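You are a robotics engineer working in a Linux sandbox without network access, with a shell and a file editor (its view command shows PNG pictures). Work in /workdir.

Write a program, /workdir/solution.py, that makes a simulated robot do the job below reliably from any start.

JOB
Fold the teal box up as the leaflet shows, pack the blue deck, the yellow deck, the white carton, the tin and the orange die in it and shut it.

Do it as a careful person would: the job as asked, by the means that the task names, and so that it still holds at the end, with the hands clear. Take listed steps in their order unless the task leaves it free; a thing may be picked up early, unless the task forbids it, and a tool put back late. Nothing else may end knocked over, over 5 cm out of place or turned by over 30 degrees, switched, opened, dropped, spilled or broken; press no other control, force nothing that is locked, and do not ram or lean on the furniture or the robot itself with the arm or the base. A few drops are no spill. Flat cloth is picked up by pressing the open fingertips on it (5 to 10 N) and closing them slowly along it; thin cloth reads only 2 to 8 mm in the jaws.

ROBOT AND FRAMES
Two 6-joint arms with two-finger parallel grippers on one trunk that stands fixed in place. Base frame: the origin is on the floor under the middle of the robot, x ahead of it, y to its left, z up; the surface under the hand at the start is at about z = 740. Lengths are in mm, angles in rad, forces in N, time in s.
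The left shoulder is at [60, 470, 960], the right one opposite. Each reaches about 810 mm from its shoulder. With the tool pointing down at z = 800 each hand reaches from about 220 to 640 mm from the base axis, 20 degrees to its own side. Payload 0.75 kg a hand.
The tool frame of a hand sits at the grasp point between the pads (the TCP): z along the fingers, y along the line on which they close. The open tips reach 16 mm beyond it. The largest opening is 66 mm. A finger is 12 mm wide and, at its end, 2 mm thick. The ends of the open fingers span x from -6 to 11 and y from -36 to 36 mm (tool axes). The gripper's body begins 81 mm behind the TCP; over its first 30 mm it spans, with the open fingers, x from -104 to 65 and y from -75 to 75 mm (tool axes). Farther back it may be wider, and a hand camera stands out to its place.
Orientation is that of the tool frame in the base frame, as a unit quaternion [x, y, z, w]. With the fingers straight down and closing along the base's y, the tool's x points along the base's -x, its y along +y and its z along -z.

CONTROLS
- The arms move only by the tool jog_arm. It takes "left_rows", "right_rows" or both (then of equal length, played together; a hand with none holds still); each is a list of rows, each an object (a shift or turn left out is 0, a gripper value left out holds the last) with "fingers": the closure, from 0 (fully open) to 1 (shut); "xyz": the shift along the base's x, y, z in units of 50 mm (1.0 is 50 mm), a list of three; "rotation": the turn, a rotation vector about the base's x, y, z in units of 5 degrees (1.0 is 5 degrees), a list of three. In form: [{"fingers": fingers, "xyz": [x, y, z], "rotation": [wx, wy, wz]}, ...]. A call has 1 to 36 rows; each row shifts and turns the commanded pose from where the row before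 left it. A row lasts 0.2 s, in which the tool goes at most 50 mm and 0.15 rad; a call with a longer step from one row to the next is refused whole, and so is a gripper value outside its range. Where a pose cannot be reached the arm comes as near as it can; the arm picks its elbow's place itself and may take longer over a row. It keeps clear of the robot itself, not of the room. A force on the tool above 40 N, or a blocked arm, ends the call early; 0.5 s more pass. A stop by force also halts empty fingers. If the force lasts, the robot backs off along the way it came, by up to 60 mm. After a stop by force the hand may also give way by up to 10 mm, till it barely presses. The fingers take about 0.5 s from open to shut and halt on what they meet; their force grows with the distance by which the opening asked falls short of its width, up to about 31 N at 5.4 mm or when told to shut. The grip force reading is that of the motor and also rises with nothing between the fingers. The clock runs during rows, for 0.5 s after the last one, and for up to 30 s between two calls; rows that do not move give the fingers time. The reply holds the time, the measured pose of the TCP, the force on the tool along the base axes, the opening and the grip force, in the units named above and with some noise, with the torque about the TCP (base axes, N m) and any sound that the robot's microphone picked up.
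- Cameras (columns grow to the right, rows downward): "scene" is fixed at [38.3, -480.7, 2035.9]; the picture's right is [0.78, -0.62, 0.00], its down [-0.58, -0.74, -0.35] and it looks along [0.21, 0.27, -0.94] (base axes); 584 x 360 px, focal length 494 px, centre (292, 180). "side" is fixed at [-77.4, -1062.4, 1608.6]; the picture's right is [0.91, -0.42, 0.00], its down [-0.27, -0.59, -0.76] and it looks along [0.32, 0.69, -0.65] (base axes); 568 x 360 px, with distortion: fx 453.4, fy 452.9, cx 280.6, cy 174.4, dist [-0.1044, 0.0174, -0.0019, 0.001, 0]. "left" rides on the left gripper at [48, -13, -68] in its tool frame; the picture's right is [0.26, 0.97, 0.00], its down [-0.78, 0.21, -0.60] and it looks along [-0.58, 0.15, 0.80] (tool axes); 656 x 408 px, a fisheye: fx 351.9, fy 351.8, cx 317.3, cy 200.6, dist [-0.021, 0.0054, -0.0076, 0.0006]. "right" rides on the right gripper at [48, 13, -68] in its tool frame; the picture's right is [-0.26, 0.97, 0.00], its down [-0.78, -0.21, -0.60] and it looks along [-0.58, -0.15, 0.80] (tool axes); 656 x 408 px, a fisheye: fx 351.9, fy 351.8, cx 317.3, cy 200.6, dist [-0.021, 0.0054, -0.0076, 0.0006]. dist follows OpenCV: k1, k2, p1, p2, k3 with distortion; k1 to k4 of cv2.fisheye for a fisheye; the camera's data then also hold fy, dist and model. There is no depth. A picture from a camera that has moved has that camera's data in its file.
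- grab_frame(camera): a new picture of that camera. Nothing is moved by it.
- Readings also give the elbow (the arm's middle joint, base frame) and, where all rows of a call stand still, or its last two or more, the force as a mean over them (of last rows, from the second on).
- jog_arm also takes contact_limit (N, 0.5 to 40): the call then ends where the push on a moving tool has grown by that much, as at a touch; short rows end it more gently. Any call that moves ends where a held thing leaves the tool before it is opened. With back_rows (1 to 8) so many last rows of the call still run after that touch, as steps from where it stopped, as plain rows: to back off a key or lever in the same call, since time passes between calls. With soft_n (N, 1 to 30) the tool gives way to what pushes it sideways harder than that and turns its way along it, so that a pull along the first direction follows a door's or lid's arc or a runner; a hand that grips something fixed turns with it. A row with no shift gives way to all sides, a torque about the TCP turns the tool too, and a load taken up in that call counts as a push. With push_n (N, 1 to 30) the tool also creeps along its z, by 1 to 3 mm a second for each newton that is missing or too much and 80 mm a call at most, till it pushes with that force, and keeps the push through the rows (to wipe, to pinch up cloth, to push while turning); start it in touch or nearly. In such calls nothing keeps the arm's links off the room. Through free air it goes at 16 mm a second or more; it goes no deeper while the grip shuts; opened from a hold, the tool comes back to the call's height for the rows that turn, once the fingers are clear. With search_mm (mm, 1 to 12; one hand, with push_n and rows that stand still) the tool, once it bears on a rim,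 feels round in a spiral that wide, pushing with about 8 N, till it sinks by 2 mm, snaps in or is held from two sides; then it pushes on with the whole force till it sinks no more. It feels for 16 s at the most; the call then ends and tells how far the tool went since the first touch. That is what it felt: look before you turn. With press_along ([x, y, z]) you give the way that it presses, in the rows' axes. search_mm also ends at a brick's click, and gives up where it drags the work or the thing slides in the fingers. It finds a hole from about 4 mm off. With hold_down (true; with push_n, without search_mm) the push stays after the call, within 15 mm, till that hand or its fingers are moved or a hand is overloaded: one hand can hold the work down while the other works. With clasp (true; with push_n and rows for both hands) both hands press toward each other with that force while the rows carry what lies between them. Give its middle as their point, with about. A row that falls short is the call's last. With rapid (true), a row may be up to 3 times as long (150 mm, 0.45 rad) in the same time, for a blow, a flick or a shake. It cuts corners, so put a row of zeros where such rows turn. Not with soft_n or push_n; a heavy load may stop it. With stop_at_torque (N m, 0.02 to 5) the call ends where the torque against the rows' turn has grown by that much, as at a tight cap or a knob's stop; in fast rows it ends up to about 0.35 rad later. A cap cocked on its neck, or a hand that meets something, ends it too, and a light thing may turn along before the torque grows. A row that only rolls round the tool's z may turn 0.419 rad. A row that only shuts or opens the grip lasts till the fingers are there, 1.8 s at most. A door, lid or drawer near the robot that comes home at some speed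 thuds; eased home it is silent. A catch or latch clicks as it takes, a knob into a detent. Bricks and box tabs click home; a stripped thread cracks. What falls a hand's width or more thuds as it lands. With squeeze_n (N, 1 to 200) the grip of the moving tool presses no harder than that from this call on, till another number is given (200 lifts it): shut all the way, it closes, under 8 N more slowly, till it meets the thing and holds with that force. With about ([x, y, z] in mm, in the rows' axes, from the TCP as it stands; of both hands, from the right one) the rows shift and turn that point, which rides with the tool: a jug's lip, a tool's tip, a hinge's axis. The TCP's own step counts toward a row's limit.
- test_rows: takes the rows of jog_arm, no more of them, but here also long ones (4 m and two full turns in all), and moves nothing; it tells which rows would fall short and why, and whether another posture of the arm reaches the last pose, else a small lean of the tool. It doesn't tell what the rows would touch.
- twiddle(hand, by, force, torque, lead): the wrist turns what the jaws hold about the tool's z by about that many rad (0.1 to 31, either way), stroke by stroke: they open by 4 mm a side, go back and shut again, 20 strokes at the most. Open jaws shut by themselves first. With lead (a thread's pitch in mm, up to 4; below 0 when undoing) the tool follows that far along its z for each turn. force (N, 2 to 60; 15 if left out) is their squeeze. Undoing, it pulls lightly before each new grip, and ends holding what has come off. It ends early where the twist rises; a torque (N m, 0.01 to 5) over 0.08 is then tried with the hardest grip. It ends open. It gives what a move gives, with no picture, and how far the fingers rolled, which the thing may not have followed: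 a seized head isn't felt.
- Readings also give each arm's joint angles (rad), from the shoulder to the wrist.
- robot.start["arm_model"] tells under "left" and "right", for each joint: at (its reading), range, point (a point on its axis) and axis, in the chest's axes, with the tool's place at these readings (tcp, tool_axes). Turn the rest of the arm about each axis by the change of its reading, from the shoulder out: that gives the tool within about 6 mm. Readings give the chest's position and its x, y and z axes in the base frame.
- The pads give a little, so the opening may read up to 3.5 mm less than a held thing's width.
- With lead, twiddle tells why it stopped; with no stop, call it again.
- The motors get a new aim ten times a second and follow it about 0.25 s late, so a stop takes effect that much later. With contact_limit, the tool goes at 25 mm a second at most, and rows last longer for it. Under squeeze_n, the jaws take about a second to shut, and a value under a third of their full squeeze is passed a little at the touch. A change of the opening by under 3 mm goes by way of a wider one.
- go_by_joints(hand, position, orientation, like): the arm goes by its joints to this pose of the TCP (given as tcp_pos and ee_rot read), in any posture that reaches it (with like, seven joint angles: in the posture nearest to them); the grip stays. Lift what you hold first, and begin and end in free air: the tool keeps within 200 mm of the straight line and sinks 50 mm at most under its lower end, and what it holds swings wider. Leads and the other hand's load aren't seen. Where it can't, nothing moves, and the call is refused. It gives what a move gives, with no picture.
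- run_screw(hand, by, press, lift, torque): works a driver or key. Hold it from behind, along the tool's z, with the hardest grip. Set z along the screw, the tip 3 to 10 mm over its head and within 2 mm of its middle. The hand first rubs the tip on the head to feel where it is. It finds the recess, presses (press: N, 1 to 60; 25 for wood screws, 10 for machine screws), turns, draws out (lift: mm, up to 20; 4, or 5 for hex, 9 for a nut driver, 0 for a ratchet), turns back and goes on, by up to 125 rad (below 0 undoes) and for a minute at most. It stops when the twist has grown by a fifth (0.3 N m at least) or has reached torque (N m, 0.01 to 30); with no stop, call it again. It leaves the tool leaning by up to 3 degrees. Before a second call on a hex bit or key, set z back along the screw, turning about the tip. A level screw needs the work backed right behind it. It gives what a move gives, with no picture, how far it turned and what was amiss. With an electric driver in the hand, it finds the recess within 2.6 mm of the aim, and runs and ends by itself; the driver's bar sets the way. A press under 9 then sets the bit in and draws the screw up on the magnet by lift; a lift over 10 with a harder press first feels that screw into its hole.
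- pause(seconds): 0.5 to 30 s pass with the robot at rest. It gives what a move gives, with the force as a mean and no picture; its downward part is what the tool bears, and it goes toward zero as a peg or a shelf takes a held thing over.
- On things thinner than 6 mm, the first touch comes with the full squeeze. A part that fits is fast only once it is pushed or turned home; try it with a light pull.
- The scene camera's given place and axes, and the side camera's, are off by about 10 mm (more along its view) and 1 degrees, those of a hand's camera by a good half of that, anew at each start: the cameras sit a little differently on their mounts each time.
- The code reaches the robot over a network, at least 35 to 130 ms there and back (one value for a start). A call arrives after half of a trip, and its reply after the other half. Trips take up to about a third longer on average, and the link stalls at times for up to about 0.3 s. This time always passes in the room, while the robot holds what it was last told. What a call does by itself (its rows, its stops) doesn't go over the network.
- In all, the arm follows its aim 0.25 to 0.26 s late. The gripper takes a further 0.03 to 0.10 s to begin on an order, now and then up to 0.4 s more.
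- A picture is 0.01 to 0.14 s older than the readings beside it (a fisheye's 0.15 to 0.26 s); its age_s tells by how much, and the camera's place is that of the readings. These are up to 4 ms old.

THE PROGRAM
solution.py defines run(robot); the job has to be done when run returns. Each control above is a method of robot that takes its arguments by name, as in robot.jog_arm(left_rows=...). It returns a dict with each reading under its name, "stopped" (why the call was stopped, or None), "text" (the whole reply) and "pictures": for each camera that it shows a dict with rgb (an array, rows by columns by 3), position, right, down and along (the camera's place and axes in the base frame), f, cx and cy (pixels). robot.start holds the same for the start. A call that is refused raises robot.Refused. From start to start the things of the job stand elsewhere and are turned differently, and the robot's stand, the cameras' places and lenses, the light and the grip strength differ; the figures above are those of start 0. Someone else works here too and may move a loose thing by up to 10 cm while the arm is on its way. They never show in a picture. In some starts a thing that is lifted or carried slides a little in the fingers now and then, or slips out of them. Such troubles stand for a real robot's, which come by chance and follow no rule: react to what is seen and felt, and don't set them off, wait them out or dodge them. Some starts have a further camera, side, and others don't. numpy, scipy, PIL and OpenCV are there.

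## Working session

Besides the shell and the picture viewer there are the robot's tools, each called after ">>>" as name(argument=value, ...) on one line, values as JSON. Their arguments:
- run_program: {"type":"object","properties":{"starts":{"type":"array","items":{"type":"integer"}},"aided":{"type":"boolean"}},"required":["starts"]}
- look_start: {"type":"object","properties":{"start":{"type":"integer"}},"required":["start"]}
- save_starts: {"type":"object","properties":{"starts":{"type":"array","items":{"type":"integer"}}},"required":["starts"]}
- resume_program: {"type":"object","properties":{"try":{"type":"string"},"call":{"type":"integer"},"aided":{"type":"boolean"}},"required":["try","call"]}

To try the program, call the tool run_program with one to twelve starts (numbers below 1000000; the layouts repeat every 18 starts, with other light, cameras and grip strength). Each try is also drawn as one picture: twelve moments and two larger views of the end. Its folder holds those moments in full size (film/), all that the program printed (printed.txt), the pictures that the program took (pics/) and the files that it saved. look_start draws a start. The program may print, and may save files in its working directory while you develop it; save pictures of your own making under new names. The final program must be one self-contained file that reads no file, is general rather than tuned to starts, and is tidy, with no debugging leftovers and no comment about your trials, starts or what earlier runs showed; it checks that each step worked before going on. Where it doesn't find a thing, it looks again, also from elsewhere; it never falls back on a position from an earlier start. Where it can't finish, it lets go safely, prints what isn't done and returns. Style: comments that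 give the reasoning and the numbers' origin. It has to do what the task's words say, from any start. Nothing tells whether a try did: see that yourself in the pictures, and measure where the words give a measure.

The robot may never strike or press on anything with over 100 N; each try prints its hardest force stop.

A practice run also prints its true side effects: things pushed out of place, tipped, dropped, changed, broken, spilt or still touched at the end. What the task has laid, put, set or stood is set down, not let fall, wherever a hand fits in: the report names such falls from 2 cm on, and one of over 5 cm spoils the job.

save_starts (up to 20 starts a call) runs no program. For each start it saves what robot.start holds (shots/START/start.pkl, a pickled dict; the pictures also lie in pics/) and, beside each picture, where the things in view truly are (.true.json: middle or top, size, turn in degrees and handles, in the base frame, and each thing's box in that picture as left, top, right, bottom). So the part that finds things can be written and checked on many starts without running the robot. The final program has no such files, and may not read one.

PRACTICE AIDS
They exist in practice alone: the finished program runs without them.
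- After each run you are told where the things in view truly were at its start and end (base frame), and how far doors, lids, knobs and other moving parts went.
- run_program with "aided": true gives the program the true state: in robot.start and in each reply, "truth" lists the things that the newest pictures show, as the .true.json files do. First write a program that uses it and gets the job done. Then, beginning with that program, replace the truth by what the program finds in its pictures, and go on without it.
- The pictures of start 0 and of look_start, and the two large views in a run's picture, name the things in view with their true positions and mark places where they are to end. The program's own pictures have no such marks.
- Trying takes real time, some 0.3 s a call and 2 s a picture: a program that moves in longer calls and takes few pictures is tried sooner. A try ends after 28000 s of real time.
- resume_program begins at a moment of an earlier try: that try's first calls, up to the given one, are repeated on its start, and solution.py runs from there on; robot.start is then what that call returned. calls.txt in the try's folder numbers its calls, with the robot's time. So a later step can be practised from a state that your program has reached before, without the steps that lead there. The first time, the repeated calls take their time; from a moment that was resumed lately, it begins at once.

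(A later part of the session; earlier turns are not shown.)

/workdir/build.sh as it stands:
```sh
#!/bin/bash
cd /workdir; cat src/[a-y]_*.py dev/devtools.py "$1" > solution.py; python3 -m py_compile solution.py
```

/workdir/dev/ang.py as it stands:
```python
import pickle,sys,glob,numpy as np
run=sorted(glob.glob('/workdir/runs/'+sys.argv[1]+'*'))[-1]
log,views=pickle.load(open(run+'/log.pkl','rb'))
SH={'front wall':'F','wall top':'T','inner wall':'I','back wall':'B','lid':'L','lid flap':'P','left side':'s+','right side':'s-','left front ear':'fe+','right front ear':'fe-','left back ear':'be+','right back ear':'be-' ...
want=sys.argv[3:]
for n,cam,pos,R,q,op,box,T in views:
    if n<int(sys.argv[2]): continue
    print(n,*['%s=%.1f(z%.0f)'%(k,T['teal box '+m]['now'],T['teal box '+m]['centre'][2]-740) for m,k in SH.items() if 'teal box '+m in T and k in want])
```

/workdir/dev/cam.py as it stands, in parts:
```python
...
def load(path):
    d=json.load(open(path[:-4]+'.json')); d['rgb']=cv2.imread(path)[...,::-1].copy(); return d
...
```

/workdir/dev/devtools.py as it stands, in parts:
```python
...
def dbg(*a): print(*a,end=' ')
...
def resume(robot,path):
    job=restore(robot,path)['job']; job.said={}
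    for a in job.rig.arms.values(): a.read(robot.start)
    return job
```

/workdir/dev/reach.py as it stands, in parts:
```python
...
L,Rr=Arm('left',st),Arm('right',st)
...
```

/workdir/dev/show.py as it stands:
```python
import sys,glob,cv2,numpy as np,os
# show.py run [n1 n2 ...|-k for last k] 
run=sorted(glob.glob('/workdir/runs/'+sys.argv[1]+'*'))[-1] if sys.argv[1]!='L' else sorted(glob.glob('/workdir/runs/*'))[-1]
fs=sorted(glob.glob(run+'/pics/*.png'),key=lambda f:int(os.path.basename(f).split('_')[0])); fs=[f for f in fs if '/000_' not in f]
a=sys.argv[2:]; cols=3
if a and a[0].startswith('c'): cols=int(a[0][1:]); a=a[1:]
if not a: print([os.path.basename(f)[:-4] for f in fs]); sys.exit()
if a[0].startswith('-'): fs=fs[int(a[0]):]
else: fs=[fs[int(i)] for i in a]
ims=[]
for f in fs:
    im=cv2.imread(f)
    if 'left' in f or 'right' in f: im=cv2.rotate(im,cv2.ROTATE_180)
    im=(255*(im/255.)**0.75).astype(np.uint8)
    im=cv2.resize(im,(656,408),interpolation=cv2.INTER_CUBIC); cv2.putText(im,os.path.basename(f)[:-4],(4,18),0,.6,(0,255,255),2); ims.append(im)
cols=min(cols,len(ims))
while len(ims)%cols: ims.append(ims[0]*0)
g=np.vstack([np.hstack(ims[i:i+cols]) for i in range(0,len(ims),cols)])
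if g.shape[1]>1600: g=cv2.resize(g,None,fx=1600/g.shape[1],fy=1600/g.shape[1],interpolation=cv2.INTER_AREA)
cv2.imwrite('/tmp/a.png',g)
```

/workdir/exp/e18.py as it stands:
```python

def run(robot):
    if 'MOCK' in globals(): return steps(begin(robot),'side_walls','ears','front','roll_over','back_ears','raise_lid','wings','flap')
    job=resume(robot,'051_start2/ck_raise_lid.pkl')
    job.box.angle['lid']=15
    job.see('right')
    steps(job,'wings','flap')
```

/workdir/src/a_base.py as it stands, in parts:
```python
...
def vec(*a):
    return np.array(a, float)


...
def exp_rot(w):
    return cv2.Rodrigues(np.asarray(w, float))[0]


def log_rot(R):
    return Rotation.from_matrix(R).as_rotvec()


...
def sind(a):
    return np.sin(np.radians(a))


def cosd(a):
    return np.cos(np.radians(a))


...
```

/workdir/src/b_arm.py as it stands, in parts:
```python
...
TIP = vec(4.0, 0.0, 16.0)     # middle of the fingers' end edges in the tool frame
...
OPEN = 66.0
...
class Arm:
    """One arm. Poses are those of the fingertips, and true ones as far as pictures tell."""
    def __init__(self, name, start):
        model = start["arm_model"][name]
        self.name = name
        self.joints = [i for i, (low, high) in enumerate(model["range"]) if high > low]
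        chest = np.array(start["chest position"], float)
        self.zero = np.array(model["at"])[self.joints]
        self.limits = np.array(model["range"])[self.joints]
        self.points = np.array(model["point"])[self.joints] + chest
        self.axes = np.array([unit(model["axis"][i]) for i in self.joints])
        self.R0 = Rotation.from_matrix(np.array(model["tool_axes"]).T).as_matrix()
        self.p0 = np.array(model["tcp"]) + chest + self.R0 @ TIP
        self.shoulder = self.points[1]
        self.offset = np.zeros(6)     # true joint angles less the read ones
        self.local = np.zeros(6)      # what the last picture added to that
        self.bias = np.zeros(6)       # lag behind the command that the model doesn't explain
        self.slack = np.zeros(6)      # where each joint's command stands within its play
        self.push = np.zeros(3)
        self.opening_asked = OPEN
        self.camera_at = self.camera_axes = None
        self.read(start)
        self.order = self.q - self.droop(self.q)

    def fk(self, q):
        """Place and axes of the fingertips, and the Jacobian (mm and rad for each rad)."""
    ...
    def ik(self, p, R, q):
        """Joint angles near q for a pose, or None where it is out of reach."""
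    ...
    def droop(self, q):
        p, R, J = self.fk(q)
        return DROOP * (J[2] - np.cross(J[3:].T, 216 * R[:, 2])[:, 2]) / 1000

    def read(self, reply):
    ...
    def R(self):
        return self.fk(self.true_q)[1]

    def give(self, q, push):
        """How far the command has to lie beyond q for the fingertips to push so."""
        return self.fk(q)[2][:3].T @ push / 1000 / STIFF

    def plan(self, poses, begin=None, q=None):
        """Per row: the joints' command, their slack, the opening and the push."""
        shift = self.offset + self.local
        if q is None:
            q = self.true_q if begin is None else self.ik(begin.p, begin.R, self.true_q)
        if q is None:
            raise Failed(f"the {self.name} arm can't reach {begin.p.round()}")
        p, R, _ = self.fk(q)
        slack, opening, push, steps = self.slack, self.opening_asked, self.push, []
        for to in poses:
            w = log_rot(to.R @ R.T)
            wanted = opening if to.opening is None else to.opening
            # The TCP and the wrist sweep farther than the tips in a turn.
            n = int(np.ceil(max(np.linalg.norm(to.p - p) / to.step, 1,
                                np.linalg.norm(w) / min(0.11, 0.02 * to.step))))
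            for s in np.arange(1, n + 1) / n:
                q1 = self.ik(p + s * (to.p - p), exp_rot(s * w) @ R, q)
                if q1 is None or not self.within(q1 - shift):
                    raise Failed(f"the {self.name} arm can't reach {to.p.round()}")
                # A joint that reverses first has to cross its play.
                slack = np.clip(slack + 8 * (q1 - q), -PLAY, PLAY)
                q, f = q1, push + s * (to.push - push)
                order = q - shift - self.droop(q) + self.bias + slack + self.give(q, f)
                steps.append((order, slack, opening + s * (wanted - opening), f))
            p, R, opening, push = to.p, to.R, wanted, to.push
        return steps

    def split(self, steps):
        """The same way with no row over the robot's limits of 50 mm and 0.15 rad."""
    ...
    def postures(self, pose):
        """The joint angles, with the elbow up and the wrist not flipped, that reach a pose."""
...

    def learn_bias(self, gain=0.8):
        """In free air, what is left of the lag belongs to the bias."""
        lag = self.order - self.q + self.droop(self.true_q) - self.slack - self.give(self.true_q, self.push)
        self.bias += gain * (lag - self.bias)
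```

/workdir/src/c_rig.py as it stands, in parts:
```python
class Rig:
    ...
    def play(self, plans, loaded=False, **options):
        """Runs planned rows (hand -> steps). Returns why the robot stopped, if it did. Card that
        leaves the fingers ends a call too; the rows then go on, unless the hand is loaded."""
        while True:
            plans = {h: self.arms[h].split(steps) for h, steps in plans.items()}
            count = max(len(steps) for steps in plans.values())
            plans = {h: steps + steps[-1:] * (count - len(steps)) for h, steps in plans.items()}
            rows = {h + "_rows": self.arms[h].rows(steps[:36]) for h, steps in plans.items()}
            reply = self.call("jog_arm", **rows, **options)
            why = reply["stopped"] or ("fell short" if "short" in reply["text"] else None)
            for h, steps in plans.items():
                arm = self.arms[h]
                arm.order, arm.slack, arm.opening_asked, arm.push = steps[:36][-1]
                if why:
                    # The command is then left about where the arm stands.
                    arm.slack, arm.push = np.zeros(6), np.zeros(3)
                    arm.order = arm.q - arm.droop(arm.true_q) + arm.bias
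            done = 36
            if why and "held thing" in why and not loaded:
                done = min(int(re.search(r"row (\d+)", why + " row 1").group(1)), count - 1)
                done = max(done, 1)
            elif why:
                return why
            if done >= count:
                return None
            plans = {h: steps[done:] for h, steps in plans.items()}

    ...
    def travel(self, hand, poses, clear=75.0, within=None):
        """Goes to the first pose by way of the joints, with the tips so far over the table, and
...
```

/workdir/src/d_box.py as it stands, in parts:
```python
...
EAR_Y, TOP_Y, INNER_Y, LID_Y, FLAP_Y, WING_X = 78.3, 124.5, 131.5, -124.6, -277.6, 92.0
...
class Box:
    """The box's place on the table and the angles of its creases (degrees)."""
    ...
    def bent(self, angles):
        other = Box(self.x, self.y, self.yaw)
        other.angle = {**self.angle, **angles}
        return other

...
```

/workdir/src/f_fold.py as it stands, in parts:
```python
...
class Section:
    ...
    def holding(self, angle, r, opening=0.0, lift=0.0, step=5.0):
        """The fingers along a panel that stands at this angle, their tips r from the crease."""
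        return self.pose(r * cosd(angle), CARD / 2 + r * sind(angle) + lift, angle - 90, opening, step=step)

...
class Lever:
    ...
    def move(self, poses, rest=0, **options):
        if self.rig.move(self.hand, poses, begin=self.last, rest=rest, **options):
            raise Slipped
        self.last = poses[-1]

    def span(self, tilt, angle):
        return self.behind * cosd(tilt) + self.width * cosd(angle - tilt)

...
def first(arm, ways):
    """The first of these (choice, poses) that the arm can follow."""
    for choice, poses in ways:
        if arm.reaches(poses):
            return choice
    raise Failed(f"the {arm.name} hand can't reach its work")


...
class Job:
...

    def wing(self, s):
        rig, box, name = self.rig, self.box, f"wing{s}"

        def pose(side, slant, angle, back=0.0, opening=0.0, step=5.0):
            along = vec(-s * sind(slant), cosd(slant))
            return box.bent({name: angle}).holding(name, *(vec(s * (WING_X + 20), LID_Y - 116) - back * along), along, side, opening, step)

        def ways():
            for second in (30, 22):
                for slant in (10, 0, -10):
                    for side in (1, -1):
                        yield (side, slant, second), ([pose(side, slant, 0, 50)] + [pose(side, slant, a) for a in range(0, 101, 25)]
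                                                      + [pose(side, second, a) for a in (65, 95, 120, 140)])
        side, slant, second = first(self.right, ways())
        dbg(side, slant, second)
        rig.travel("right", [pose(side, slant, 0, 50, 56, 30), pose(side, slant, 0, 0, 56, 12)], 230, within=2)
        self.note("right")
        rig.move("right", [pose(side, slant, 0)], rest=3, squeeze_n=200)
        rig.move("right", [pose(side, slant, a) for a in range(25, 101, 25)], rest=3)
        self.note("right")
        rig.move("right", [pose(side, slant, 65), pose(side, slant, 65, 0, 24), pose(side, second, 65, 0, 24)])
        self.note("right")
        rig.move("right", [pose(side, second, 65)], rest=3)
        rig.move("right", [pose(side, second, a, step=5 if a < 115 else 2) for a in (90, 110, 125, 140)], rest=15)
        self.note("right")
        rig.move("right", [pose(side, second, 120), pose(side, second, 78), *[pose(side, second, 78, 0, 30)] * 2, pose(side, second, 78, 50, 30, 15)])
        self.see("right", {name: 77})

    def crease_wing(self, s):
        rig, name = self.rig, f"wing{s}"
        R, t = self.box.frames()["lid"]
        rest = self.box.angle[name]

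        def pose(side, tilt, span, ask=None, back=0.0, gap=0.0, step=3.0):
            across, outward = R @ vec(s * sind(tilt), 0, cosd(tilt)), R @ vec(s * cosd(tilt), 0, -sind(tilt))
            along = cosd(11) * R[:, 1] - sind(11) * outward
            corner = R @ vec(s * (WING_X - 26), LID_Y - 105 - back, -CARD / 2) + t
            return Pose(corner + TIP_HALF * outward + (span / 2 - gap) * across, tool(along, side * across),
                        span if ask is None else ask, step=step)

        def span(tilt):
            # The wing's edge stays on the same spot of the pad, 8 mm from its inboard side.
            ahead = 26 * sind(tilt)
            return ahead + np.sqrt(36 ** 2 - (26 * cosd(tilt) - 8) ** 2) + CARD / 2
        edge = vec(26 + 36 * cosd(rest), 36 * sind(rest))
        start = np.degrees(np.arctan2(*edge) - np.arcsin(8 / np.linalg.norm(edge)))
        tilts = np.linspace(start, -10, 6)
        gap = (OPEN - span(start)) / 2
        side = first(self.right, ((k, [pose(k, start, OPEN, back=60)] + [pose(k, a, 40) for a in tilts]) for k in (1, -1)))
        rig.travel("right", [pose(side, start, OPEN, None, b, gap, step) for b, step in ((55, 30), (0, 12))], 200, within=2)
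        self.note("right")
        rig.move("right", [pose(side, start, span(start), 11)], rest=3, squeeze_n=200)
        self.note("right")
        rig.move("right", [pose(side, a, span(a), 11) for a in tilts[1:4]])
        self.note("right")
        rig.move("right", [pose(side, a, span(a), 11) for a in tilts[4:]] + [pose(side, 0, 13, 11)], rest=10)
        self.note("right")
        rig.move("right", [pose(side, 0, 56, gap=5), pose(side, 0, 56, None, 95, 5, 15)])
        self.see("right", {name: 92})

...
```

```bash
cd /workdir; python3 dev/ang.py 054 248 L P w+ w-; python3 dev/show.py 054 c4 -18 >/dev/null; python3 dev/show.py 054 c4 -19 -18 2>/dev/null; python3 - <<'E'
import glob,os
fs=sorted(glob.glob('/workdir/runs/054*/pics/*.png'),key=lambda f:int(os.path.basename(f).split('_')[0])); fs=[f for f in fs if '/000_' not in f]; print(len(fs))
E
python3 dev/show.py 054 c4 5 6 7 8 9 10 15 16 17 18 19 20
```

```text
248 L=12.5(z77) P=1.2(z142) w+=55.9(z88)
250 P=1.2(z141) w+=55.9(z88)
256 L=9.7(z47) P=0.3(z88) w+=55.8(z60)
258 L=11.0(z58) P=0.3(z108) w+=55.8(z71)
260 L=11.0(z58) P=0.3(z108) w+=55.8(z71)
262 L=11.0(z58) P=0.3(z108) w+=55.8(z71)
264 P=0.3(z105) w+=55.3(z69)
269 L=11.0(z57) P=0.3(z105) w-=0.1(z58)
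272 L=11.0(z55) P=0.3(z102) w-=97.5(z71)
274 L=11.3(z60) P=0.3(z111) w-=50.0(z73)
278 L=8.0(z57) P=-3.0(z102) w-=121.6(z72)
280 P=-1.5(z115) w-=70.0(z76)
282 L=8.5(z36) P=-1.5(z67) w-=70.0(z51)
284 L=10.6(z49) P=-1.5(z91) w-=69.4(z64)
286 L=10.7(z52) P=-1.5(z96) w-=69.3(z67)
288 L=10.7(z47) P=-1.4(z88) w-=68.6(z62)
290 P=-1.4(z97) w-=68.5(z67)
296 L=14.2(z61) P=95.6(z117) w+=55.3(z72) w-=68.5(z76)
298 L=11.1(z54) P=51.4(z109)
24
```

View /tmp/a.png

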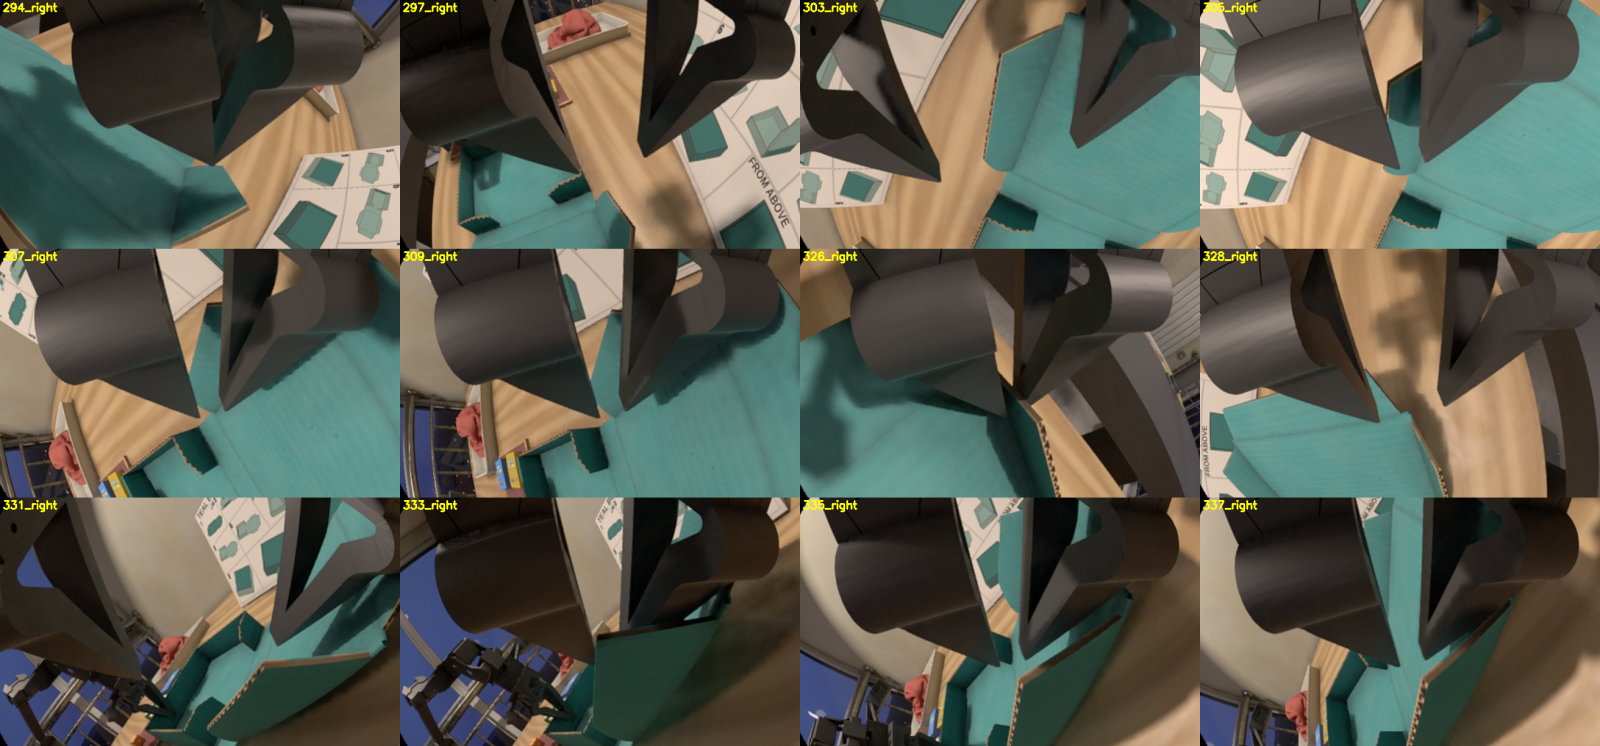

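```bash
cd /workdir; python3 - <<'E'
s=open('src/f_fold.py').read()
a=s.index('    def wing(self, s):'); b=s.index('    def crease_wing(self, s):')
s=s[:a]+'''    def wing(self, s):
        rig, box, name = self.rig, self.box, f"wing{s}"
        back, lid = box.angle["back"], box.angle["lid"]
        way = [(0, back, lid), (35, (back + 70) / 2, lid), (70, 75, 12), (100, 86, 8), (128, 86, 8), (100, 70, 10), (68, 47, 11)]

        def pose(side, slant, angles, out=0.0, opening=0.0, step=5.0):
            along = vec(-s * sind(slant), cosd(slant))
            return box.bent(dict(zip((name, "back", "lid"), angles))).holding(
                name, *(vec(s * (WING_X + 22), LID_Y - 113) - out * along), along, side, opening, step)
        k = first(self.right, (((side, slant), [pose(side, slant, way[0], 50)] + [pose(side, slant, w) for w in way])
                               for slant in (20, 14, 8, 0, -8) for side in (1, -1)))
        dbg(k)
        rig.travel("right", [pose(*k, way[0], 50, 56, 30), pose(*k, way[0], 0, 56, 12)], 230, within=2)
        self.note("right")
        rig.move("right", [pose(*k, way[0])], rest=3, squeeze_n=200)
        rig.move("right", [pose(*k, w) for w in way[1:5]], rest=18)
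        self.note("right")
        rig.move("right", [pose(*k, w) for w in way[5:]] + [pose(*k, way[-1], 0, 30)] * 2 + [pose(*k, way[-1], 60, 30, 15)])
        self.see("right", {name: 68, "back": 47, "lid": 11})

'''+s[b:]
s=s.replace('[pose(k, start, OPEN, back=60)]','[pose(k, start, OPEN, back=100)]').replace('((55, 30), (0, 12))], 200','((100, 30), (0, 12))], 230')
s=s.replace('pose(side, 0, 56, None, 95, 5, 15)','pose(side, 0, 56, None, 100, 5, 15)')
open('src/f_fold.py','w').write(s)
E
./build.sh exp/e18.py; python3 dev/mock.py 2 v 2>&1 | grep -v '^$' | tail -8
```

```text
    self.wing(s)
    ~~~~~~~~~^^^
  File "/workdir/solution.py", line 1040, in wing
    k = first(self.right, (((side, slant), [pose(side, slant, way[0], 50)] + [pose(side, slant, w) for w in way])
                           for slant in (20, 14, 8, 0, -8) for side in (1, -1)))
  File "/workdir/solution.py", line 815, in first
    raise Failed(f"the {arm.name} hand can't reach its work")
sol.Failed: the right hand can't reach its work
```

```bash
cd /workdir; cat dev/reach.py | head -30; cat > /tmp/t.py <<'E'
exec(open('/workdir/dev/reach.py').read())
np.set_printoptions(suppress=True,precision=2,linewidth=200)
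box=Box(405,-107,0)
for s in (1,-1):
  for slant in (20,10,0):
    print(s,slant)
    for ang in [(0,36,15),(35,53,15),(70,75,12),(100,86,8),(128,86,8),(128,70,5),(68,47,11)]:
        along = vec(-s * sind(slant), cosd(slant)); out=[]
        for side in (1,-1):
            p=box.bent(dict(zip((f'wing{s}','back','lid'),ang))).holding(f'wing{s}',*vec(s*(WING_X+22),LID_Y-113),along,side)
            d=p.p-Rr.shoulder
            q=Rr.postures(p); out.append('None' if q is None else str(q[2:]))
        print('  ',ang,np.linalg.norm(p.p-216*p.R[:,2]-Rr.shoulder).round(),out)
E
python3 /tmp/t.py
```

```text
import sys,pickle,runpy,numpy as np
G=runpy.run_path('/workdir/solution.py'); globals().update(G['run'].__globals__)
st=pickle.load(open('/workdir/shots/0/start.pkl','rb'))
L,Rr=Arm('left',st),Arm('right',st)
def rmap(f,xs,ys):
    print('     '+' '.join('%5d'%y for y in ys))
    for x in xs: print('%4d '%x+' '.join('%5s'%f(x,y) for y in ys))
1 20
   (0, 36, 15) 538.0 ['[ 1.13  0.67  1.57 -0.17]', '[1.18 0.67 1.55 2.96]']
   (35, 53, 15) 564.0 ['[ 0.91  0.26  1.65 -0.32]', '[0.98 0.26 1.62 2.81]']
   (70, 75, 12) 599.0 ['None', '[ 0.55 -0.16  1.89  2.51]']
   (100, 86, 8) 592.0 ['[ 0.61 -0.35  1.82 -1.04]', '[ 0.66 -0.35  1.8   2.1 ]']
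   (128, 86, 8) 550.0 ['[ 1.07 -0.4   1.48 -1.4 ]', '[ 1.06 -0.4   1.48  1.73]']
   (128, 70, 5) 480.0 ['[ 1.51 -0.16  1.06 -1.53]', '[ 1.5  -0.15  1.06  1.59]']
   (68, 47, 11) 515.0 ['[ 1.29  0.27  1.33 -0.96]', '[1.32 0.27 1.31 2.16]']
1 10
   (0, 36, 15) 502.0 ['[ 1.36  0.71  1.33 -0.24]', '[1.41 0.71 1.31 2.89]']
   (35, 53, 15) 529.0 ['[ 1.19  0.32  1.38 -0.38]', '[1.24 0.32 1.35 2.75]']
   (70, 75, 12) 572.0 ['[ 0.84 -0.06  1.63 -0.63]', '[ 0.9  -0.06  1.6   2.51]']
   (100, 86, 8) 577.0 ['[ 0.8  -0.2   1.65 -1.04]', '[ 0.84 -0.2   1.63  2.09]']
   (128, 86, 8) 550.0 ['[ 1.06 -0.23  1.46 -1.48]', '[ 1.06 -0.23  1.46  1.64]']
   (128, 70, 5) 484.0 ['[ 1.49  0.06  1.07 -1.72]', '[1.48 0.06 1.08 1.4 ]']
   (68, 47, 11) 491.0 ['[ 1.43  0.43  1.18 -1.1 ]', '[1.46 0.44 1.17 2.02]']
1 0
   (0, 36, 15) 465.0 ['[ 1.57  0.78  1.1  -0.32]', '[1.61 0.79 1.08 2.81]']
   (35, 53, 15) 493.0 ['[ 1.41  0.41  1.13 -0.46]', '[1.46 0.41 1.11 2.66]']
   (70, 75, 12) 544.0 ['[ 1.09  0.04  1.38 -0.67]', '[1.13 0.05 1.36 2.46]']
   (100, 86, 8) 561.0 ['[ 0.96 -0.06  1.5  -1.09]', '[ 0.99 -0.06  1.49  2.03]']
   (128, 86, 8) 551.0 ['[ 1.06 -0.06  1.46 -1.57]', '[ 1.05 -0.06  1.46  1.55]']
   (128, 70, 5) 489.0 ['[ 1.46  0.26  1.13 -1.89]', '[1.45 0.26 1.13 1.24]']
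   (68, 47, 11) 467.0 ['[ 1.57  0.63  1.07 -1.27]', '[1.59 0.64 1.06 1.84]']
-1 20
   (0, 36, 15) 172.0 ['[ 2.75  1.62  0.49 -1.06]', '[2.77 1.67 0.48 2.05]']
   (35, 53, 15) 287.0 ['[ 2.35 -0.14  0.63  1.57]', '[ 2.35 -0.16  0.63 -1.52]']
   (70, 75, 12) 433.0 ['[ 1.76 -0.26  1.3   2.31]', '[ 1.74 -0.26  1.31 -0.82]']
   (100, 86, 8) 496.0 ['[ 1.44 -0.18  1.6   2.74]', '[ 1.4  -0.18  1.61 -0.39]']
   (128, 86, 8) 507.0 ['None', '[ 1.34 -0.05  1.66 -0.02]']
   (128, 70, 5) 431.0 ['[1.77 0.13 1.3  2.85]', '[ 1.74  0.13  1.31 -0.29]']
   (68, 47, 11) 298.0 ['[2.31 0.18 0.7  1.72]', '[ 2.3   0.16  0.71 -1.38]']
-1 10
   (0, 36, 15) 207.0 ['[ 2.63  1.23  0.65 -0.77]', '[2.65 1.25 0.64 2.36]']
   (35, 53, 15) 293.0 ['[2.32 0.21 0.67 1.15]', '[ 2.33  0.2   0.67 -1.95]']
   (70, 75, 12) 415.0 ['[ 1.84 -0.12  1.17  2.19]', '[ 1.82 -0.12  1.18 -0.93]']
   (100, 86, 8) 469.0 ['[ 1.59 -0.12  1.4   2.71]', '[ 1.55 -0.12  1.41 -0.42]']
   (128, 86, 8) 476.0 ['None', '[ 1.51 -0.05  1.44 -0.02]']
   (128, 70, 5) 397.0 ['[1.92 0.18 1.1  2.8 ]', '[ 1.89  0.18  1.11 -0.34]']
   (68, 47, 11) 288.0 ['[2.35 0.5  0.71 1.34]', '[ 2.34  0.49  0.7  -1.76]']
-1 0
   (0, 36, 15) 243.0 ['[ 2.5   1.01  0.82 -0.61]', '[2.53 1.02 0.81 2.52]']
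   (35, 53, 15) 303.0 ['[2.29 0.47 0.79 0.83]', '[ 2.3   0.47  0.78 -2.28]']
   (70, 75, 12) 398.0 ['[1.91 0.04 1.06 2.03]', '[ 1.9   0.04  1.06 -1.09]']
   (100, 86, 8) 439.0 ['[ 1.73 -0.05  1.2   2.66]', '[ 1.7  -0.05  1.21 -0.48]']
   (128, 86, 8) 442.0 ['None', '[ 1.68 -0.05  1.22 -0.02]']
   (128, 70, 5) 362.0 ['[2.07 0.27 0.89 2.71]', '[ 2.04  0.27  0.9  -0.42]']
   (68, 47, 11) 282.0 ['[2.37 0.78 0.78 0.99]', '[ 2.37  0.77  0.78 -2.12]']
```

```bash
cd /workdir; python3 - <<'E'
s=open('src/f_fold.py').read()
s=s.replace("(70, 75, 12), (100, 86, 8), (128, 86, 8), (100, 70, 10), (68, 47, 11)]","(70, 72, 12), (95, 87, 5), (130, 66, 8), (100, 55, 10), (68, 47, 11)]")
s=s.replace('''        rig.move("right", [pose(*k, w) for w in way[1:5]], rest=18)
''','''        rig.move("right", [pose(*k, w) for w in way[1:4]], rest=10)
        rig.move("right", [pose(*k, way[4], step=3)], rest=15)
''')
open('src/f_fold.py','w').write(s)
E
./build.sh exp/e18.py; python3 dev/mock.py 2 v 2>&1 | grep -v '^$' | tail -5
```

```text
== raise_lid 186
(1, 20) 
(1, 20) 
== wings 226
== flap 233
```

>>> resume_program(try="051_start2", call=233, aided=true)

```text
start 2: the program ran to its end; ended at 735 s after 59 calls; force stops 0; side effects: travel box front is still touched; travel box inner is still touched; picture: runs/055_start2/film.png
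truly, at the start (base frame, mm): teal box middle [419.0, -180.0, 741.0], turned 177.0 degrees; blue deck middle [484.0, 151.0, 758.0], turned -87.0 degrees; teal box inside top [418.0, -182.0, 743.0], turned 177.0 degrees; yellow deck middle [483.0, 55.0, 758.0], turned -94.0 degrees; white carton middle [383.0, 56.0, 762.0], turned -85.0 degrees; tin middle [384.0, 152.0, 761.0], turned -90.0 degrees; orange die middle [293.0, 104.0, 761.0], turned -76.0 degrees; red parts board middle [388.0, 104.0, 744.0], turned -90.0 degrees; teal box right side middle [301.0, -174.0, 741.0], turned to 0.0 degrees (shut 90.0, open 0.0); teal box inner wall middle [427.0, -28.0, 741.0], turned to 0.0 degrees (shut 90.0, open 0.0); teal box right front ear middle [306.0, -69.0, 741.0], turned to -0.0 degrees (shut 90.0, open 0.0); teal box wall top middle [425.0, -52.0, 741.0], turned to -0.0 degrees (shut 90.0, open 0.0); teal box front wall middle [424.0, -77.0, 741.0], turned to -0.0 degrees (shut 90.0, open 0.0); teal box right back ear middle [295.0, -276.0, 741.0], turned to 0.0 degrees (shut 90.0, open 0.0); teal box back wall middle [413.0, -283.0, 741.0], turned to -0.0 degrees (shut 90.0, open 0.0); teal box left side middle [537.0, -187.0, 741.0], turned to 0.0 degrees (shut 90.0, open 0.0)
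truly, at the end (base frame, mm): teal box middle [407.0, -108.0, 741.0], turned -179.0 degrees; blue deck middle [484.0, 155.0, 758.0], turned -87.0 degrees; teal box inside top [407.0, -110.0, 743.0], turned -179.0 degrees; yellow deck middle [484.0, 59.0, 758.0], turned -94.0 degrees; white carton middle [384.0, 58.0, 762.0], turned -85.0 degrees; tin middle [384.0, 154.0, 761.0], turned -90.0 degrees; orange die middle [294.0, 106.0, 761.0], turned -76.0 degrees; teal box right front ear middle [336.0, -31.0, 763.0], turned to 89.8 degrees (shut 90.0, open 0.0); teal box inner wall middle [406.0, -33.0, 764.0], turned to 97.3 degrees (shut 90.0, open 0.0); teal box front wall middle [406.0, -27.0, 763.0], turned to 90.4 degrees (shut 90.0, open 0.0); teal box wall top middle [406.0, -30.0, 785.0], turned to 83.3 degrees (shut 90.0, open 0.0); teal box lid flap middle [411.0, -366.0, 845.0], turned to 52.7 degrees (shut 90.0, open 0.0); teal box right side middle [310.0, -109.0, 763.0], turned to 88.9 degrees (shut 90.0, open 0.0); teal box left front ear middle [475.0, -29.0, 762.0], turned to 89.8 degrees (shut 90.0, open 0.0); red parts board middle [389.0, 106.0, 744.0], turned -90.0 degrees; teal box lid middle [410.0, -298.0, 790.0], turned to 17.1 degrees (shut 90.0, open 0.0)
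truly, parts that move: teal box right side turns from 90 (shut) to 0 (open) degrees: 0 at the start, 0 to 88.9 on the way, 88.9 at the end; teal box inner wall turns from 90 (shut) to 0 (open) degrees: 0 at the start, 0 to 98.8 on the way, 97.3 at the end; teal box right front ear turns from 90 (shut) to 0 (open) degrees: -0 at the start, -0 to 90 on the way, 89.8 at the end; teal box wall top turns from 90 (shut) to 0 (open) degrees: -0 at the start, -0 to 83.3 on the way, 83.3 at the end; teal box front wall turns from 90 (shut) to 0 (open) degrees: -0 at the start, -0 to 90.5 on the way, 90.4 at the end; teal box right back ear turns from 90 (shut) to 0 (open) degrees: 0 at the start, 0 to 91.4 on the way, 91.3 at the end; teal box back wall turns from 90 (shut) to 0 (open) degrees: -0 at the start, -0 to -0 on the way, -0 at the end; teal box left side turns from 90 (shut) to 0 (open) degrees: 0 at the start, 0 to 91.7 on the way, 91.6 at the end
[234r -37,-240,251 o66 F0,0,-2 | 405,-106 1 s-=89 I=99 fe-=90 T=82 F=90 be-=91 s+=92]
(B37 L14)(1, 20) [237r 113,-185,117 o56 F5,0,-1 | 406,-106 1 L=16]
[242r 82,-121,159 o2 F6,1,-2 | 406,-111 0 t2 P=-8 w+=130]
[244r 113,-171,201 o30 F0,0,-3 | 407,-110 1 w+=72]
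(B37 L8)[250r 86,-177,112 o66 F-1,0,1 | 407,-110 1 L=13 fe+=90]
[252r 85,-178,110 o48 F2,2,-1 | 407,-110 1 w+=76]
[254r 73,-175,112 o34 F2,2,-2 | 407,-110 1 L=16 w+=115]
[256r 70,-181,107 o29 F-7,2,2 | 407,-110 1 L=19 w+=127]
[258r 74,-247,186 o56 F0,0,-2 | 407,-110 1 w+=75]
(B34 L10)(1, 20) [262r -115,-199,104 o56 F-2,-1,1 | 407,-110 1 L=16]
[268r -115,-85,155 o5 F-6,-1,5 | 391,-118 -10 w-=110 L=12 P=-25]
[270r -128,-144,197 o30 F0,0,-2 | 400,-112 -4 w-=62]
(B37 L-8)[276r -88,-202,89 o66 F-1,0,1 | 402,-110 -2 L=18 P=-36]
[278r -90,-200,91 o11 F1,-1,-3 | 402,-110 -2]
[280r -77,-200,94 o11 F-3,0,-4 | 406,-108 0]
[282r -75,-206,81 o11 F0,0,2 | 409,-106 2]
[284r -74,-280,151 o56 F-1,1,-3 | 409,-106 2]
(B23 L9)== wings 284
[290r -6,-244,100 o2 F-1,-2,3 | 408,-108 1 L=23 P=98]
[292r -3,-246,173 o30 F0,-1,-3 | 407,-108 1 L=17 P=53]
(B13 L17)== flap 292
```

```bash
cd /workdir; cat > dev/calls.py <<'E'
import pickle,sys,glob,numpy as np
np.set_printoptions(suppress=True,precision=2,linewidth=200)
run=sorted(glob.glob('/workdir/runs/'+sys.argv[1]+'*'))[-1]
log,views=pickle.load(open(run+'/log.pkl','rb')); h=sys.argv[4] if len(sys.argv)>4 else 'right'
for n,name,k,r in log:
    if int(sys.argv[2])<=n<=int(sys.argv[3]) and name=='jog_arm':
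        rows=k.get(h+'_rows',[])
        print(n,r['time'],len(rows),np.sum([w['xyz'] for w in rows],0)*50 if rows else '',np.array(r[h+'_joint angles'])[[0,1,3,4,5,6]],r[h+'_tcp_pos'],r[h+'_opening'],r[h+'_wrist_force'],(r['stopped'] or '')[:160])
E
python3 dev/calls.py 055 259 271
```

```text
259 653.6 21 [-211.83   41.05 -108.49] [ 0.07 -0.07  2.78  1.55  0.67 -1.26] [277.5, -330.8, 846.7] 56.2 [-0.7, -1.6, 0.7] 
260 655.2 5 [11.13  1.8   4.93] [ 0.06 -0.04  2.79  1.69  0.7  -1.4 ] [288.6, -328.7, 851.1] 56.2 [-1.3, -1.2, 2.0] 
261 656.8 5 [2.95 2.43 2.73] [ 0.07 -0.05  2.79  1.74  0.71 -1.42] [290.4, -325.4, 854.5] 56.2 [-1.9, -1.2, 1.3] 
263 658.2 4 [ 1.66 -1.39  0.2 ] [ 0.06 -0.03  2.79  1.73  0.72 -1.43] [291.3, -325.4, 853.3] 2.1 [-4.4, -0.3, 1.8] 
264 666.0 36 [ -6.37 174.37  53.53] [ 0.93  0.4   1.57 -0.02  1.46  2.42] [297.7, -158.6, 903.9] 3.1 [0.6, -4.3, 0.4] 
265 668.0 7 [0. 0. 0.] [ 0.93  0.4   1.57 -0.02  1.46  2.42] [297.6, -158.3, 904.0] 3.1 [0.2, -4.0, 0.0] 
266 675.8 36 [ 19.01 -54.85   8.87] [0.69 0.18 1.89 0.31 1.22 2.61] [294.1, -203.6, 910.5] 5.4 [-7.5, -2.4, 5.7] 
267 677.6 6 [0. 0. 0.] [0.69 0.18 1.89 0.31 1.22 2.61] [294.4, -203.9, 910.5] 5.4 [-6.4, -1.2, 4.9] 
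269 683.9 27 [-24.91 -58.81  40.2 ] [ 0.53 -0.27  2.3   0.42  0.91  1.41] [280.5, -266.8, 949.9] 30.3 [0.3, 0.1, -2.2] 
271 691.9 36 [ 17.45 -90.44 -96.09] [-0.34  0.26  2.67  1.48  1.18 -2.33] [309.3, -363.4, 864.0] 66.0 [4.0, -3.9, 3.0] 
```

```bash
cd /workdir; cat > /tmp/t.py <<'E'
exec(open('/workdir/dev/reach.py').read())
np.set_printoptions(suppress=True,precision=1,linewidth=200)
n,truth,state=pickle.load(open('/workdir/runs/051_start2/ck_raise_lid.pkl','rb'))
a=state['rig'].arms['right']; print(a.bias*1e3,a.offset*1e3)
p,R,_=a.fk(a.order); p=p-R@TIP; qc=a.order
log,views=pickle.load(open('/workdir/runs/055_start2/log.pkl','rb'))
for n,name,k,r in log:
    if name!='jog_arm': continue
    for w in k.get('right_rows',[]):
        p=p+50*np.array(w['xyz']); R=exp_rot(np.radians(5*np.array(w['rotation'])))@R
    a.read(r); qc=a.ik(p+R@TIP,R,a.q)
    print(n,(p-a.read_tcp),1e3*log_rot(R@a.read_R.T),'| lag',1e3*(qc-a.q+a.droop(a.true_q)),'| q',np.round(a.q,2).tolist(),np.round(1e3*(a.q-np.array(r['right_joint angles'])[a.joints])),(r['stopped'] or '')[:30])
E
python3 /tmp/t.py
```

```text
[-28.2  -6.4  39.   54.3 -46.8 -68.9] [  8.7  10.2 -14.9 -10.    8.4  64.7]
235 [ 5.2 -6.  15.5] [ -1.3 -98.7 -38. ] | lag [-13.2 -61.7 102.7   0.2 -92.8 -47.2] | q [0.08, 0.86, 1.06, 0.73, 1.62, -0.24] [-0. -0. -1. -2.  0. -0.] 
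236 [ 6.8 -5.7 14.3] [  -5.6 -104.3  -30.4] | lag [-10.6 -53.7  86.7  -4.8 -91.2 -43.9] | q [0.09, 0.82, 1.12, 0.69, 1.58, -0.22] [-0.  0. -1. -1.  1. -2.] 
238 [11.9 -7.7 16.2] [  -5.1 -117.4  -43.4] | lag [-15.7 -52.7  76.5  -4.  -99.9 -37.8] | q [0.1, 0.82, 1.1, 0.66, 1.58, -0.21] [ 0. -0. -0.  0. -1.  1.] 
239 [ 2.6 -2.4 18.5] [109.5 -37.6  33.9] | lag [ -21.9 -170.1  309.9   67.  -204.8   21.7] | q [0.74, 1.08, 0.36, -0.38, 1.95, -1.11] [-1.  4. -6. -2.  3. -1.] 
240 [ 2.5 -2.4 18.4] [109.5 -37.6  33.9] | lag [ -21.7 -172.1  314.1   67.4 -206.9   22.7] | q [0.74, 1.08, 0.35, -0.38, 1.95, -1.11] [ -1.   6. -10.  -2.   5.  -2.] 
241 [ 1.6 -3.  12.4] [86.8 -0.3 45.4] | lag [ -44.6  -28.6   45.9  108.5  -51.7 -127.3] | q [0.61, 0.36, 1.6, -0.24, 0.96, -1.57] [ 0. -0. -1. -1. -0.  3.] 
243 [ 4.6 -9.  17.4] [ 80.4 -90.2 -14.6] | lag [ -39.8  -63.5  108.6   53.7 -107.1  -56.4] | q [0.31, 0.56, 1.11, 0.2, 1.52, -0.99] [ 1.  0. -1. -0. -0.  1.] 
245 [ 3.5 -6.3  0.1] [-50.3 -50.5 -26.3] | lag [ -0.9 -15.2  43.7 -21.6 -68.6  -8.3] | q [0.01, 0.63, 1.6, 0.96, 1.28, 0.08] [ 0. -1.  1.  1. -2. -1.] 
246 [ 5.6 -5.4  2.6] [-50.5 -53.9 -27.6] | lag [  0.8 -16.5  36.  -23.7 -66.8  -0.6] | q [0.02, 0.65, 1.58, 0.95, 1.3, 0.1] [-0. -0.  1.  1. -2. -1.] 
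247 [ 3.6 -6.3 -0. ] [-51.5 -46.9 -23.9] | lag [ -0.4 -12.5  40.  -27.7 -64.   -2.9] | q [0.02, 0.65, 1.56, 0.95, 1.3, 0.11] [ 0.  2. -2. -0.  2. -1.] 
248 [ 4.1 -4.1 -1.6] [-46.  -49.5 -23.4] | lag [  2.8  -7.3  39.3 -19.5 -67.7  -9.2] | q [0.02, 0.64, 1.56, 0.94, 1.31, 0.12] [ 0.  0.  0. -0.  1.  1.] 
249 [ 4.7 -5.9 -0.2] [-51.3 -59.4 -26.2] | lag [  0.2 -15.1  44.3 -22.6 -74.5 -13.3] | q [0.02, 0.66, 1.56, 0.95, 1.31, 0.12] [-0. -1.  1.  1.  1.  1.] 
251 [  8.2 -13.   11.1] [-53.6 -63.8 -53.2] | lag [-15.5 -41.4  46.7 -25.  -71.3   9.7] | q [0.02, 0.65, 1.56, 0.94, 1.3, 0.09] [ 1.  0.  1.  0. -1.  0.] 
253 [  7.1 -10.7   9.8] [-26.9 -85.4 -51.4] | lag [-16.7 -43.5  68.2   0.1 -84.9 -24.6] | q [0.07, 0.62, 1.55, 0.83, 1.31, -0.3] [ 1.  1.  0.  1. -0. -0.] 
255 [ 12.1 -16.6   3. ] [-16.7 -74.  -82.4] | lag [-35.  -22.1  62.8  16.7 -92.4 -22.9] | q [0.07, 0.62, 1.55, 0.79, 1.31, -0.45] [-1.  0. -1.  1.  1.  1.] 
257 [ 6.6 -9.6 14.4] [-20.9 -99.7 -54.7] | lag [-20.3 -50.   60.    2.9 -81.5 -22.8] | q [-0.07, 0.49, 1.47, 0.72, 1.52, -0.38] [ 0. -0. -1. -0.  0.  1.] 
259 [ 7.1 -6.  -2. ] [-14.8 -68.8 -41.5] | lag [  -5.    12.6   35.5  161.3  -26.1 -170.8] | q [0.07, -0.07, 2.78, 1.55, 0.67, -1.27] [-1. -0.  0.  3. -1. -3.] 
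260 [ 7.2 -6.3 -1.4] [-17.6 -66.1 -50.3] | lag [   1.6   12.    35.3  167.6  -18.3 -165.2] | q [0.06, -0.04, 2.79, 1.69, 0.7, -1.4] [-0.  1. -1. -1. -0. -1.] 
261 [ 8.3 -7.2 -2.1] [-17.8 -64.7 -46.7] | lag [  -5.1   21.2   29.2  156.5   -9.5 -165. ] | q [0.07, -0.05, 2.79, 1.75, 0.71, -1.43] [ 1.  1.  1.  2. -1. -3.] 
263 [ 9.1 -8.6 -0.7] [-17.2 -68.9 -53.8] | lag [ -11.6   13.2   31.1  151.5  -10.4 -158.8] | q [0.06, -0.03, 2.79, 1.73, 0.72, -1.43] [-1.  1. -0. -0.  1. -2.] 
264 [-3.7 -1.   2.2] [-50.4  22.7   2. ] | lag [ 10.5  44.4 -20.8  -8.5  65.2  11. ] | q [0.93, 0.4, 1.57, -0.02, 1.46, 2.42] [-1.  2. -2. -1.  1.  0.] 
265 [-3.6 -1.3  2.1] [-50.4  22.7   2. ] | lag [  9.9  44.  -19.8  -8.7  64.6  10.4] | q [0.93, 0.4, 1.57, -0.02, 1.46, 2.42] [-0.  3. -3. -1.  2.  1.] 
266 [ 18.9 -10.8   4.5] [ -9.2  23.3 -52. ] | lag [-60.2  40.7 -33.2   0.8  48.2   4.7] | q [0.69, 0.18, 1.89, 0.31, 1.22, 2.61] [ 0.  1. -3.  0.  0. -1.] 
267 [ 18.6 -10.5   4.5] [ -9.8  24.9 -49. ] | lag [-59.2  42.  -34.9   0.8  50.6   3.3] | q [0.69, 0.18, 1.89, 0.31, 1.22, 2.61] [ 1.  2. -2.  0. -0.  0.] 
269 [ 7.6 -6.4  5.3] [-57.3 -41.  -11.5] | lag [ 16.7   2.  -11.2 -99.3   6.3  77.9] | q [0.53, -0.27, 2.3, 0.42, 0.91, 1.41] [ 1. -1. -0. -2. -2.  3.] 
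271 [-3.7 -0.3 -4.9] [ 42.5 -32.3 -23.5] | lag [ -27.2   76.6   27.6   48.2   44.1 -118.7] | q [-0.34, 0.26, 2.67, 1.48, 1.18, -2.33] [-0. -0. -0.  1. -1.  0.] 
272 [ 3.2 -6.4 -3.6] [ 36.  -50.6 -48.4] | lag [ -40.9   76.3   18.    63.1   62.7 -131.5] | q [-0.14, 0.36, 2.68, 1.7, 1.12, -2.43] [ 2. -1.  0.  1. -0.  1.] 
273 [ 6.  -7.3 -2.2] [ 35.5 -57.7 -52.8] | lag [ -42.4   68.3   10.5   54.6   55.3 -122.3] | q [-0.17, 0.41, 2.66, 1.63, 1.19, -2.41] [ 1.  2. -0. -1.  2. -2.] 
274 [ 1.2 -7.8 -3. ] [ 36.9 -41.7 -54.3] | lag [ -50.7   69.8   22.6   45.5   51.4 -120.5] | q [-0.17, 0.41, 2.66, 1.61, 1.2, -2.4] [ 2. -1. -1.  0. -1. -0.] 
275 [ 6.  -7.8 -1.3] [ 36.5 -50.2 -55.2] | lag [ -45.5   62.1   10.1   48.2   51.  -108.2] | q [-0.18, 0.42, 2.65, 1.6, 1.2, -2.41] [ 1.  2. -0.  3.  0. -4.] 
277 [ 3.1 -7.9  1.7] [ 39.1 -47.6 -59.4] | lag [ -50.2   48.    25.1   47.7   52.8 -106. ] | q [-0.17, 0.41, 2.66, 1.6, 1.19, -2.39] [ 2. -1. -1.  1. -2.  2.] 
279 [ 8.9 -8.   1.2] [ -9.1 -61.3 -75.6] | lag [-22.4   7.   31.1  94.1   2.1 -98. ] | q [-0.15, 0.36, 2.64, 1.62, 1.14, -1.76] [-0.  2.  0.  0.  1. -1.] 
281 [ 2.2 -7.9 -0.7] [-19.1 -44.9 -67.4] | lag [-24.2   3.2  44.6  84.6  -6.7 -95.5] | q [-0.16, 0.4, 2.63, 1.62, 1.11, -1.58] [ 0.  2. -1. -1.  0. -1.] 
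283 [  5.5 -12.1   1.4] [-23.  -53.6 -72.4] | lag [-49.7 -13.8  29.4  38.8 -24.1 -54. ] | q [-0.5, 0.13, 2.57, 1.18, 1.3, -1.28] [-1.  1. -0.  1.  1. -1.] 
285 [ 2.2 -6.5 -1.5] [-14.  -49.3 -63. ] | lag [-23.9  -8.6  57.6  43.6 -56.2 -55.5] | q [-0.24, 0.56, 1.97, 1.05, 1.38, -1.02] [-0.  0. -0. -0.  0. -1.] 
286 [ 1.9 -5.1 -1.4] [-12.3 -47.2 -56.6] | lag [-17.9  -7.5  56.6  46.8 -55.6 -53.8] | q [-0.23, 0.5, 1.99, 1.04, 1.29, -0.98] [ 0.  1. -1. -0. -0. -0.] 
287 [ 2.1 -5.9 -1.1] [-13.6 -50.7 -57.2] | lag [-19.1  -9.4  57.6  47.4 -57.5 -56.6] | q [-0.22, 0.49, 2.0, 1.04, 1.28, -0.96] [-0.  1. -1.  1. -0. -1.] 
288 [ 5.1 -8.5  5.1] [-16.3 -71.4 -59.7] | lag [-24.8 -25.   53.4  47.5 -54.5 -59.6] | q [-0.23, 0.49, 2.0, 1.04, 1.27, -0.96] [-0. -0.  1.  2. -1.  1.] 
289 [ 2.1 -1.4 -0.8] [ -9.4 -60.6  63.4] | lag [ 20.6  -8.5  72.3 -64.4 -69.1  32.3] | q [0.6, 0.56, 1.65, -0.51, 1.46, 0.72] [-1.  1. -1. -0.  3. -2.] 
291 [ 6.7 -7.  10.1] [  -3.6 -111.3   -1.4] | lag [ -5.5 -45.5  62.4 -32.4 -93.    2.3] | q [0.27, 0.16, 1.82, 0.09, 1.19, 0.14] [ 1.  1. -2. -1.  0.  0.] 
```

```bash
cd /workdir; cat > /tmp/t.py <<'E'
exec(open('/workdir/dev/reach.py').read())
np.set_printoptions(suppress=True,precision=1,linewidth=200)
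for run in ('040_start2','040_start9'):
  st=pickle.load(open('/workdir/shots/%s/start.pkl'%run.split('start')[1],'rb'))
  a=Arm('right',st)
  p,R,_=a.fk(a.q-a.droop(a.q)); p=p-R@TIP
  log,views=pickle.load(open(f'/workdir/runs/{run}/log.pkl','rb'))
  hist=[]
  for n,name,k,r in log:
    if name!='jog_arm' or 'right_rows' not in k: continue
    for w in k.get('right_rows',[]):
        p=p+50*np.array(w['xyz']); R=exp_rot(np.radians(5*np.array(w['rotation'])))@R
    a.read(r); p1,R1,_=a.fk(a.q-a.droop(a.q)); p1=p1-R1@TIP
    if r['stopped']:
        print(n,'STOP',r['stopped'][:70],'| droop',p1-a.read_tcp,1e3*log_rot(a.read_R.T@R1),'F',a.force,'| before',np.median([h for h in hist[-5:]],0)); p,R=p1,R1; hist=[]; continue
    tipz=(a.read_tcp+a.read_R@TIP)[2]
    if tipz>790: hist.append(np.r_[p-p1,1e3*log_rot(R1.T@R)])
    if len(hist)==4 and tipz>790: print(n,'   after',np.median(hist,0))
E
python3 /tmp/t.py 2>&1 | grep -v Warn | cut -c1-260
```

```text
13    after [-0.7 -0.3  0.1 -7.  -1.3 -5.6]
70 STOP stopped in row 2 (right hand): the force on the tool passed its limit  | droop [5.9 4.4 7.8] [ 23.1 -14.3  -7.6] F [0.9 1.6 1.8] | before [ -1.2  -1.1  11.9   4.9 -17.2  -0.4]
100    after [  4.1   3.8   6.9  22.5 -15.   -6.4]
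13    after [-1.4 -0.1 -0.1 -8.1 -1.5 -7.5]
112 STOP stopped in row 2 (right hand): the force on the tool passed its limit  | droop [5.9 5.1 9.1] [ 22.6 -18.3  -8. ] F [0.  0.1 3.2] | before [ 1.1  3.2  9.8  0.7 -6.9  3.3]
134    after [  3.2   3.7   7.1  17.1 -16.4  -9. ]
```

```bash
cd /workdir; python3 - <<'E'
s=open('src/b_arm.py').read()
s=s.replace("        self.bias = np.zeros(6)       # lag behind the command that the model doesn't explain\n","")
s=s.replace(" + self.bias + slack"," + slack")
a=s.index('    def learn_bias')
s=s[:a]+'''    def settle(self, gain=0.8):
        """In free air the joints tell where the command must stand. Rows are steps from there."""
        self.order = self.order + gain * (self.q - self.droop(self.true_q) + self.slack + self.give(self.true_q, self.push) - self.order)
'''
open('src/b_arm.py','w').write(s)
s=open('src/c_rig.py').read()
s=s.replace('learn_bias','settle').replace('''                    # The command is then left about where the arm stands.
''','''                    # The robot then takes the pose that it reads for its command.
''').replace("arm.order = arm.q - arm.droop(arm.true_q) + arm.bias","arm.order = arm.q.copy()")
open('src/c_rig.py','w').write(s)
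s=open('dev/mock.py').read()
s=s.replace('-a.bias','')
open('dev/mock.py','w').write(s)
s=open('dev/devtools.py').read()
s=s.replace("    for a in job.rig.arms.values(): a.read(robot.start)\n","""    for a in job.rig.arms.values():
        a.read(robot.start)
        if hasattr(a,'bias'): a.order=a.order-a.bias; del a.bias
""")
open('dev/devtools.py','w').write(s)
s=open('src/f_fold.py').read()
s=s.replace('WING_X - 26)','WING_X - 33)').replace('ahead = 26 * sind','ahead = 33 * sind').replace('(26 * cosd(tilt) - 8)','(33 * cosd(tilt) - 8)').replace('edge = vec(26 + 36','edge = vec(33 + 36').replace('np.linspace(start, -10, 6)','np.linspace(start, -20, 7)')
s=s.replace('''        rig.move("right", [pose(side, a, span(a), 11) for a in tilts[4:]] + [pose(side, 0, 13, 11)], rest=10)
''','''        rig.move("right", [pose(side, a, span(a), 11) for a in tilts[4:]])
        self.note("right")
        rig.move("right", [pose(side, 0, 13, 11)], rest=10)
''')
open('src/f_fold.py','w').write(s)
E
grep -n "bias" src/*.py; ./build.sh exp/e18.py; python3 dev/mock.py 2 v 2>&1 | grep -v '^$' | tail -5
```

```text
== raise_lid 186
(1, 20) 
(1, 20) 
== wings 230
== flap 237
```

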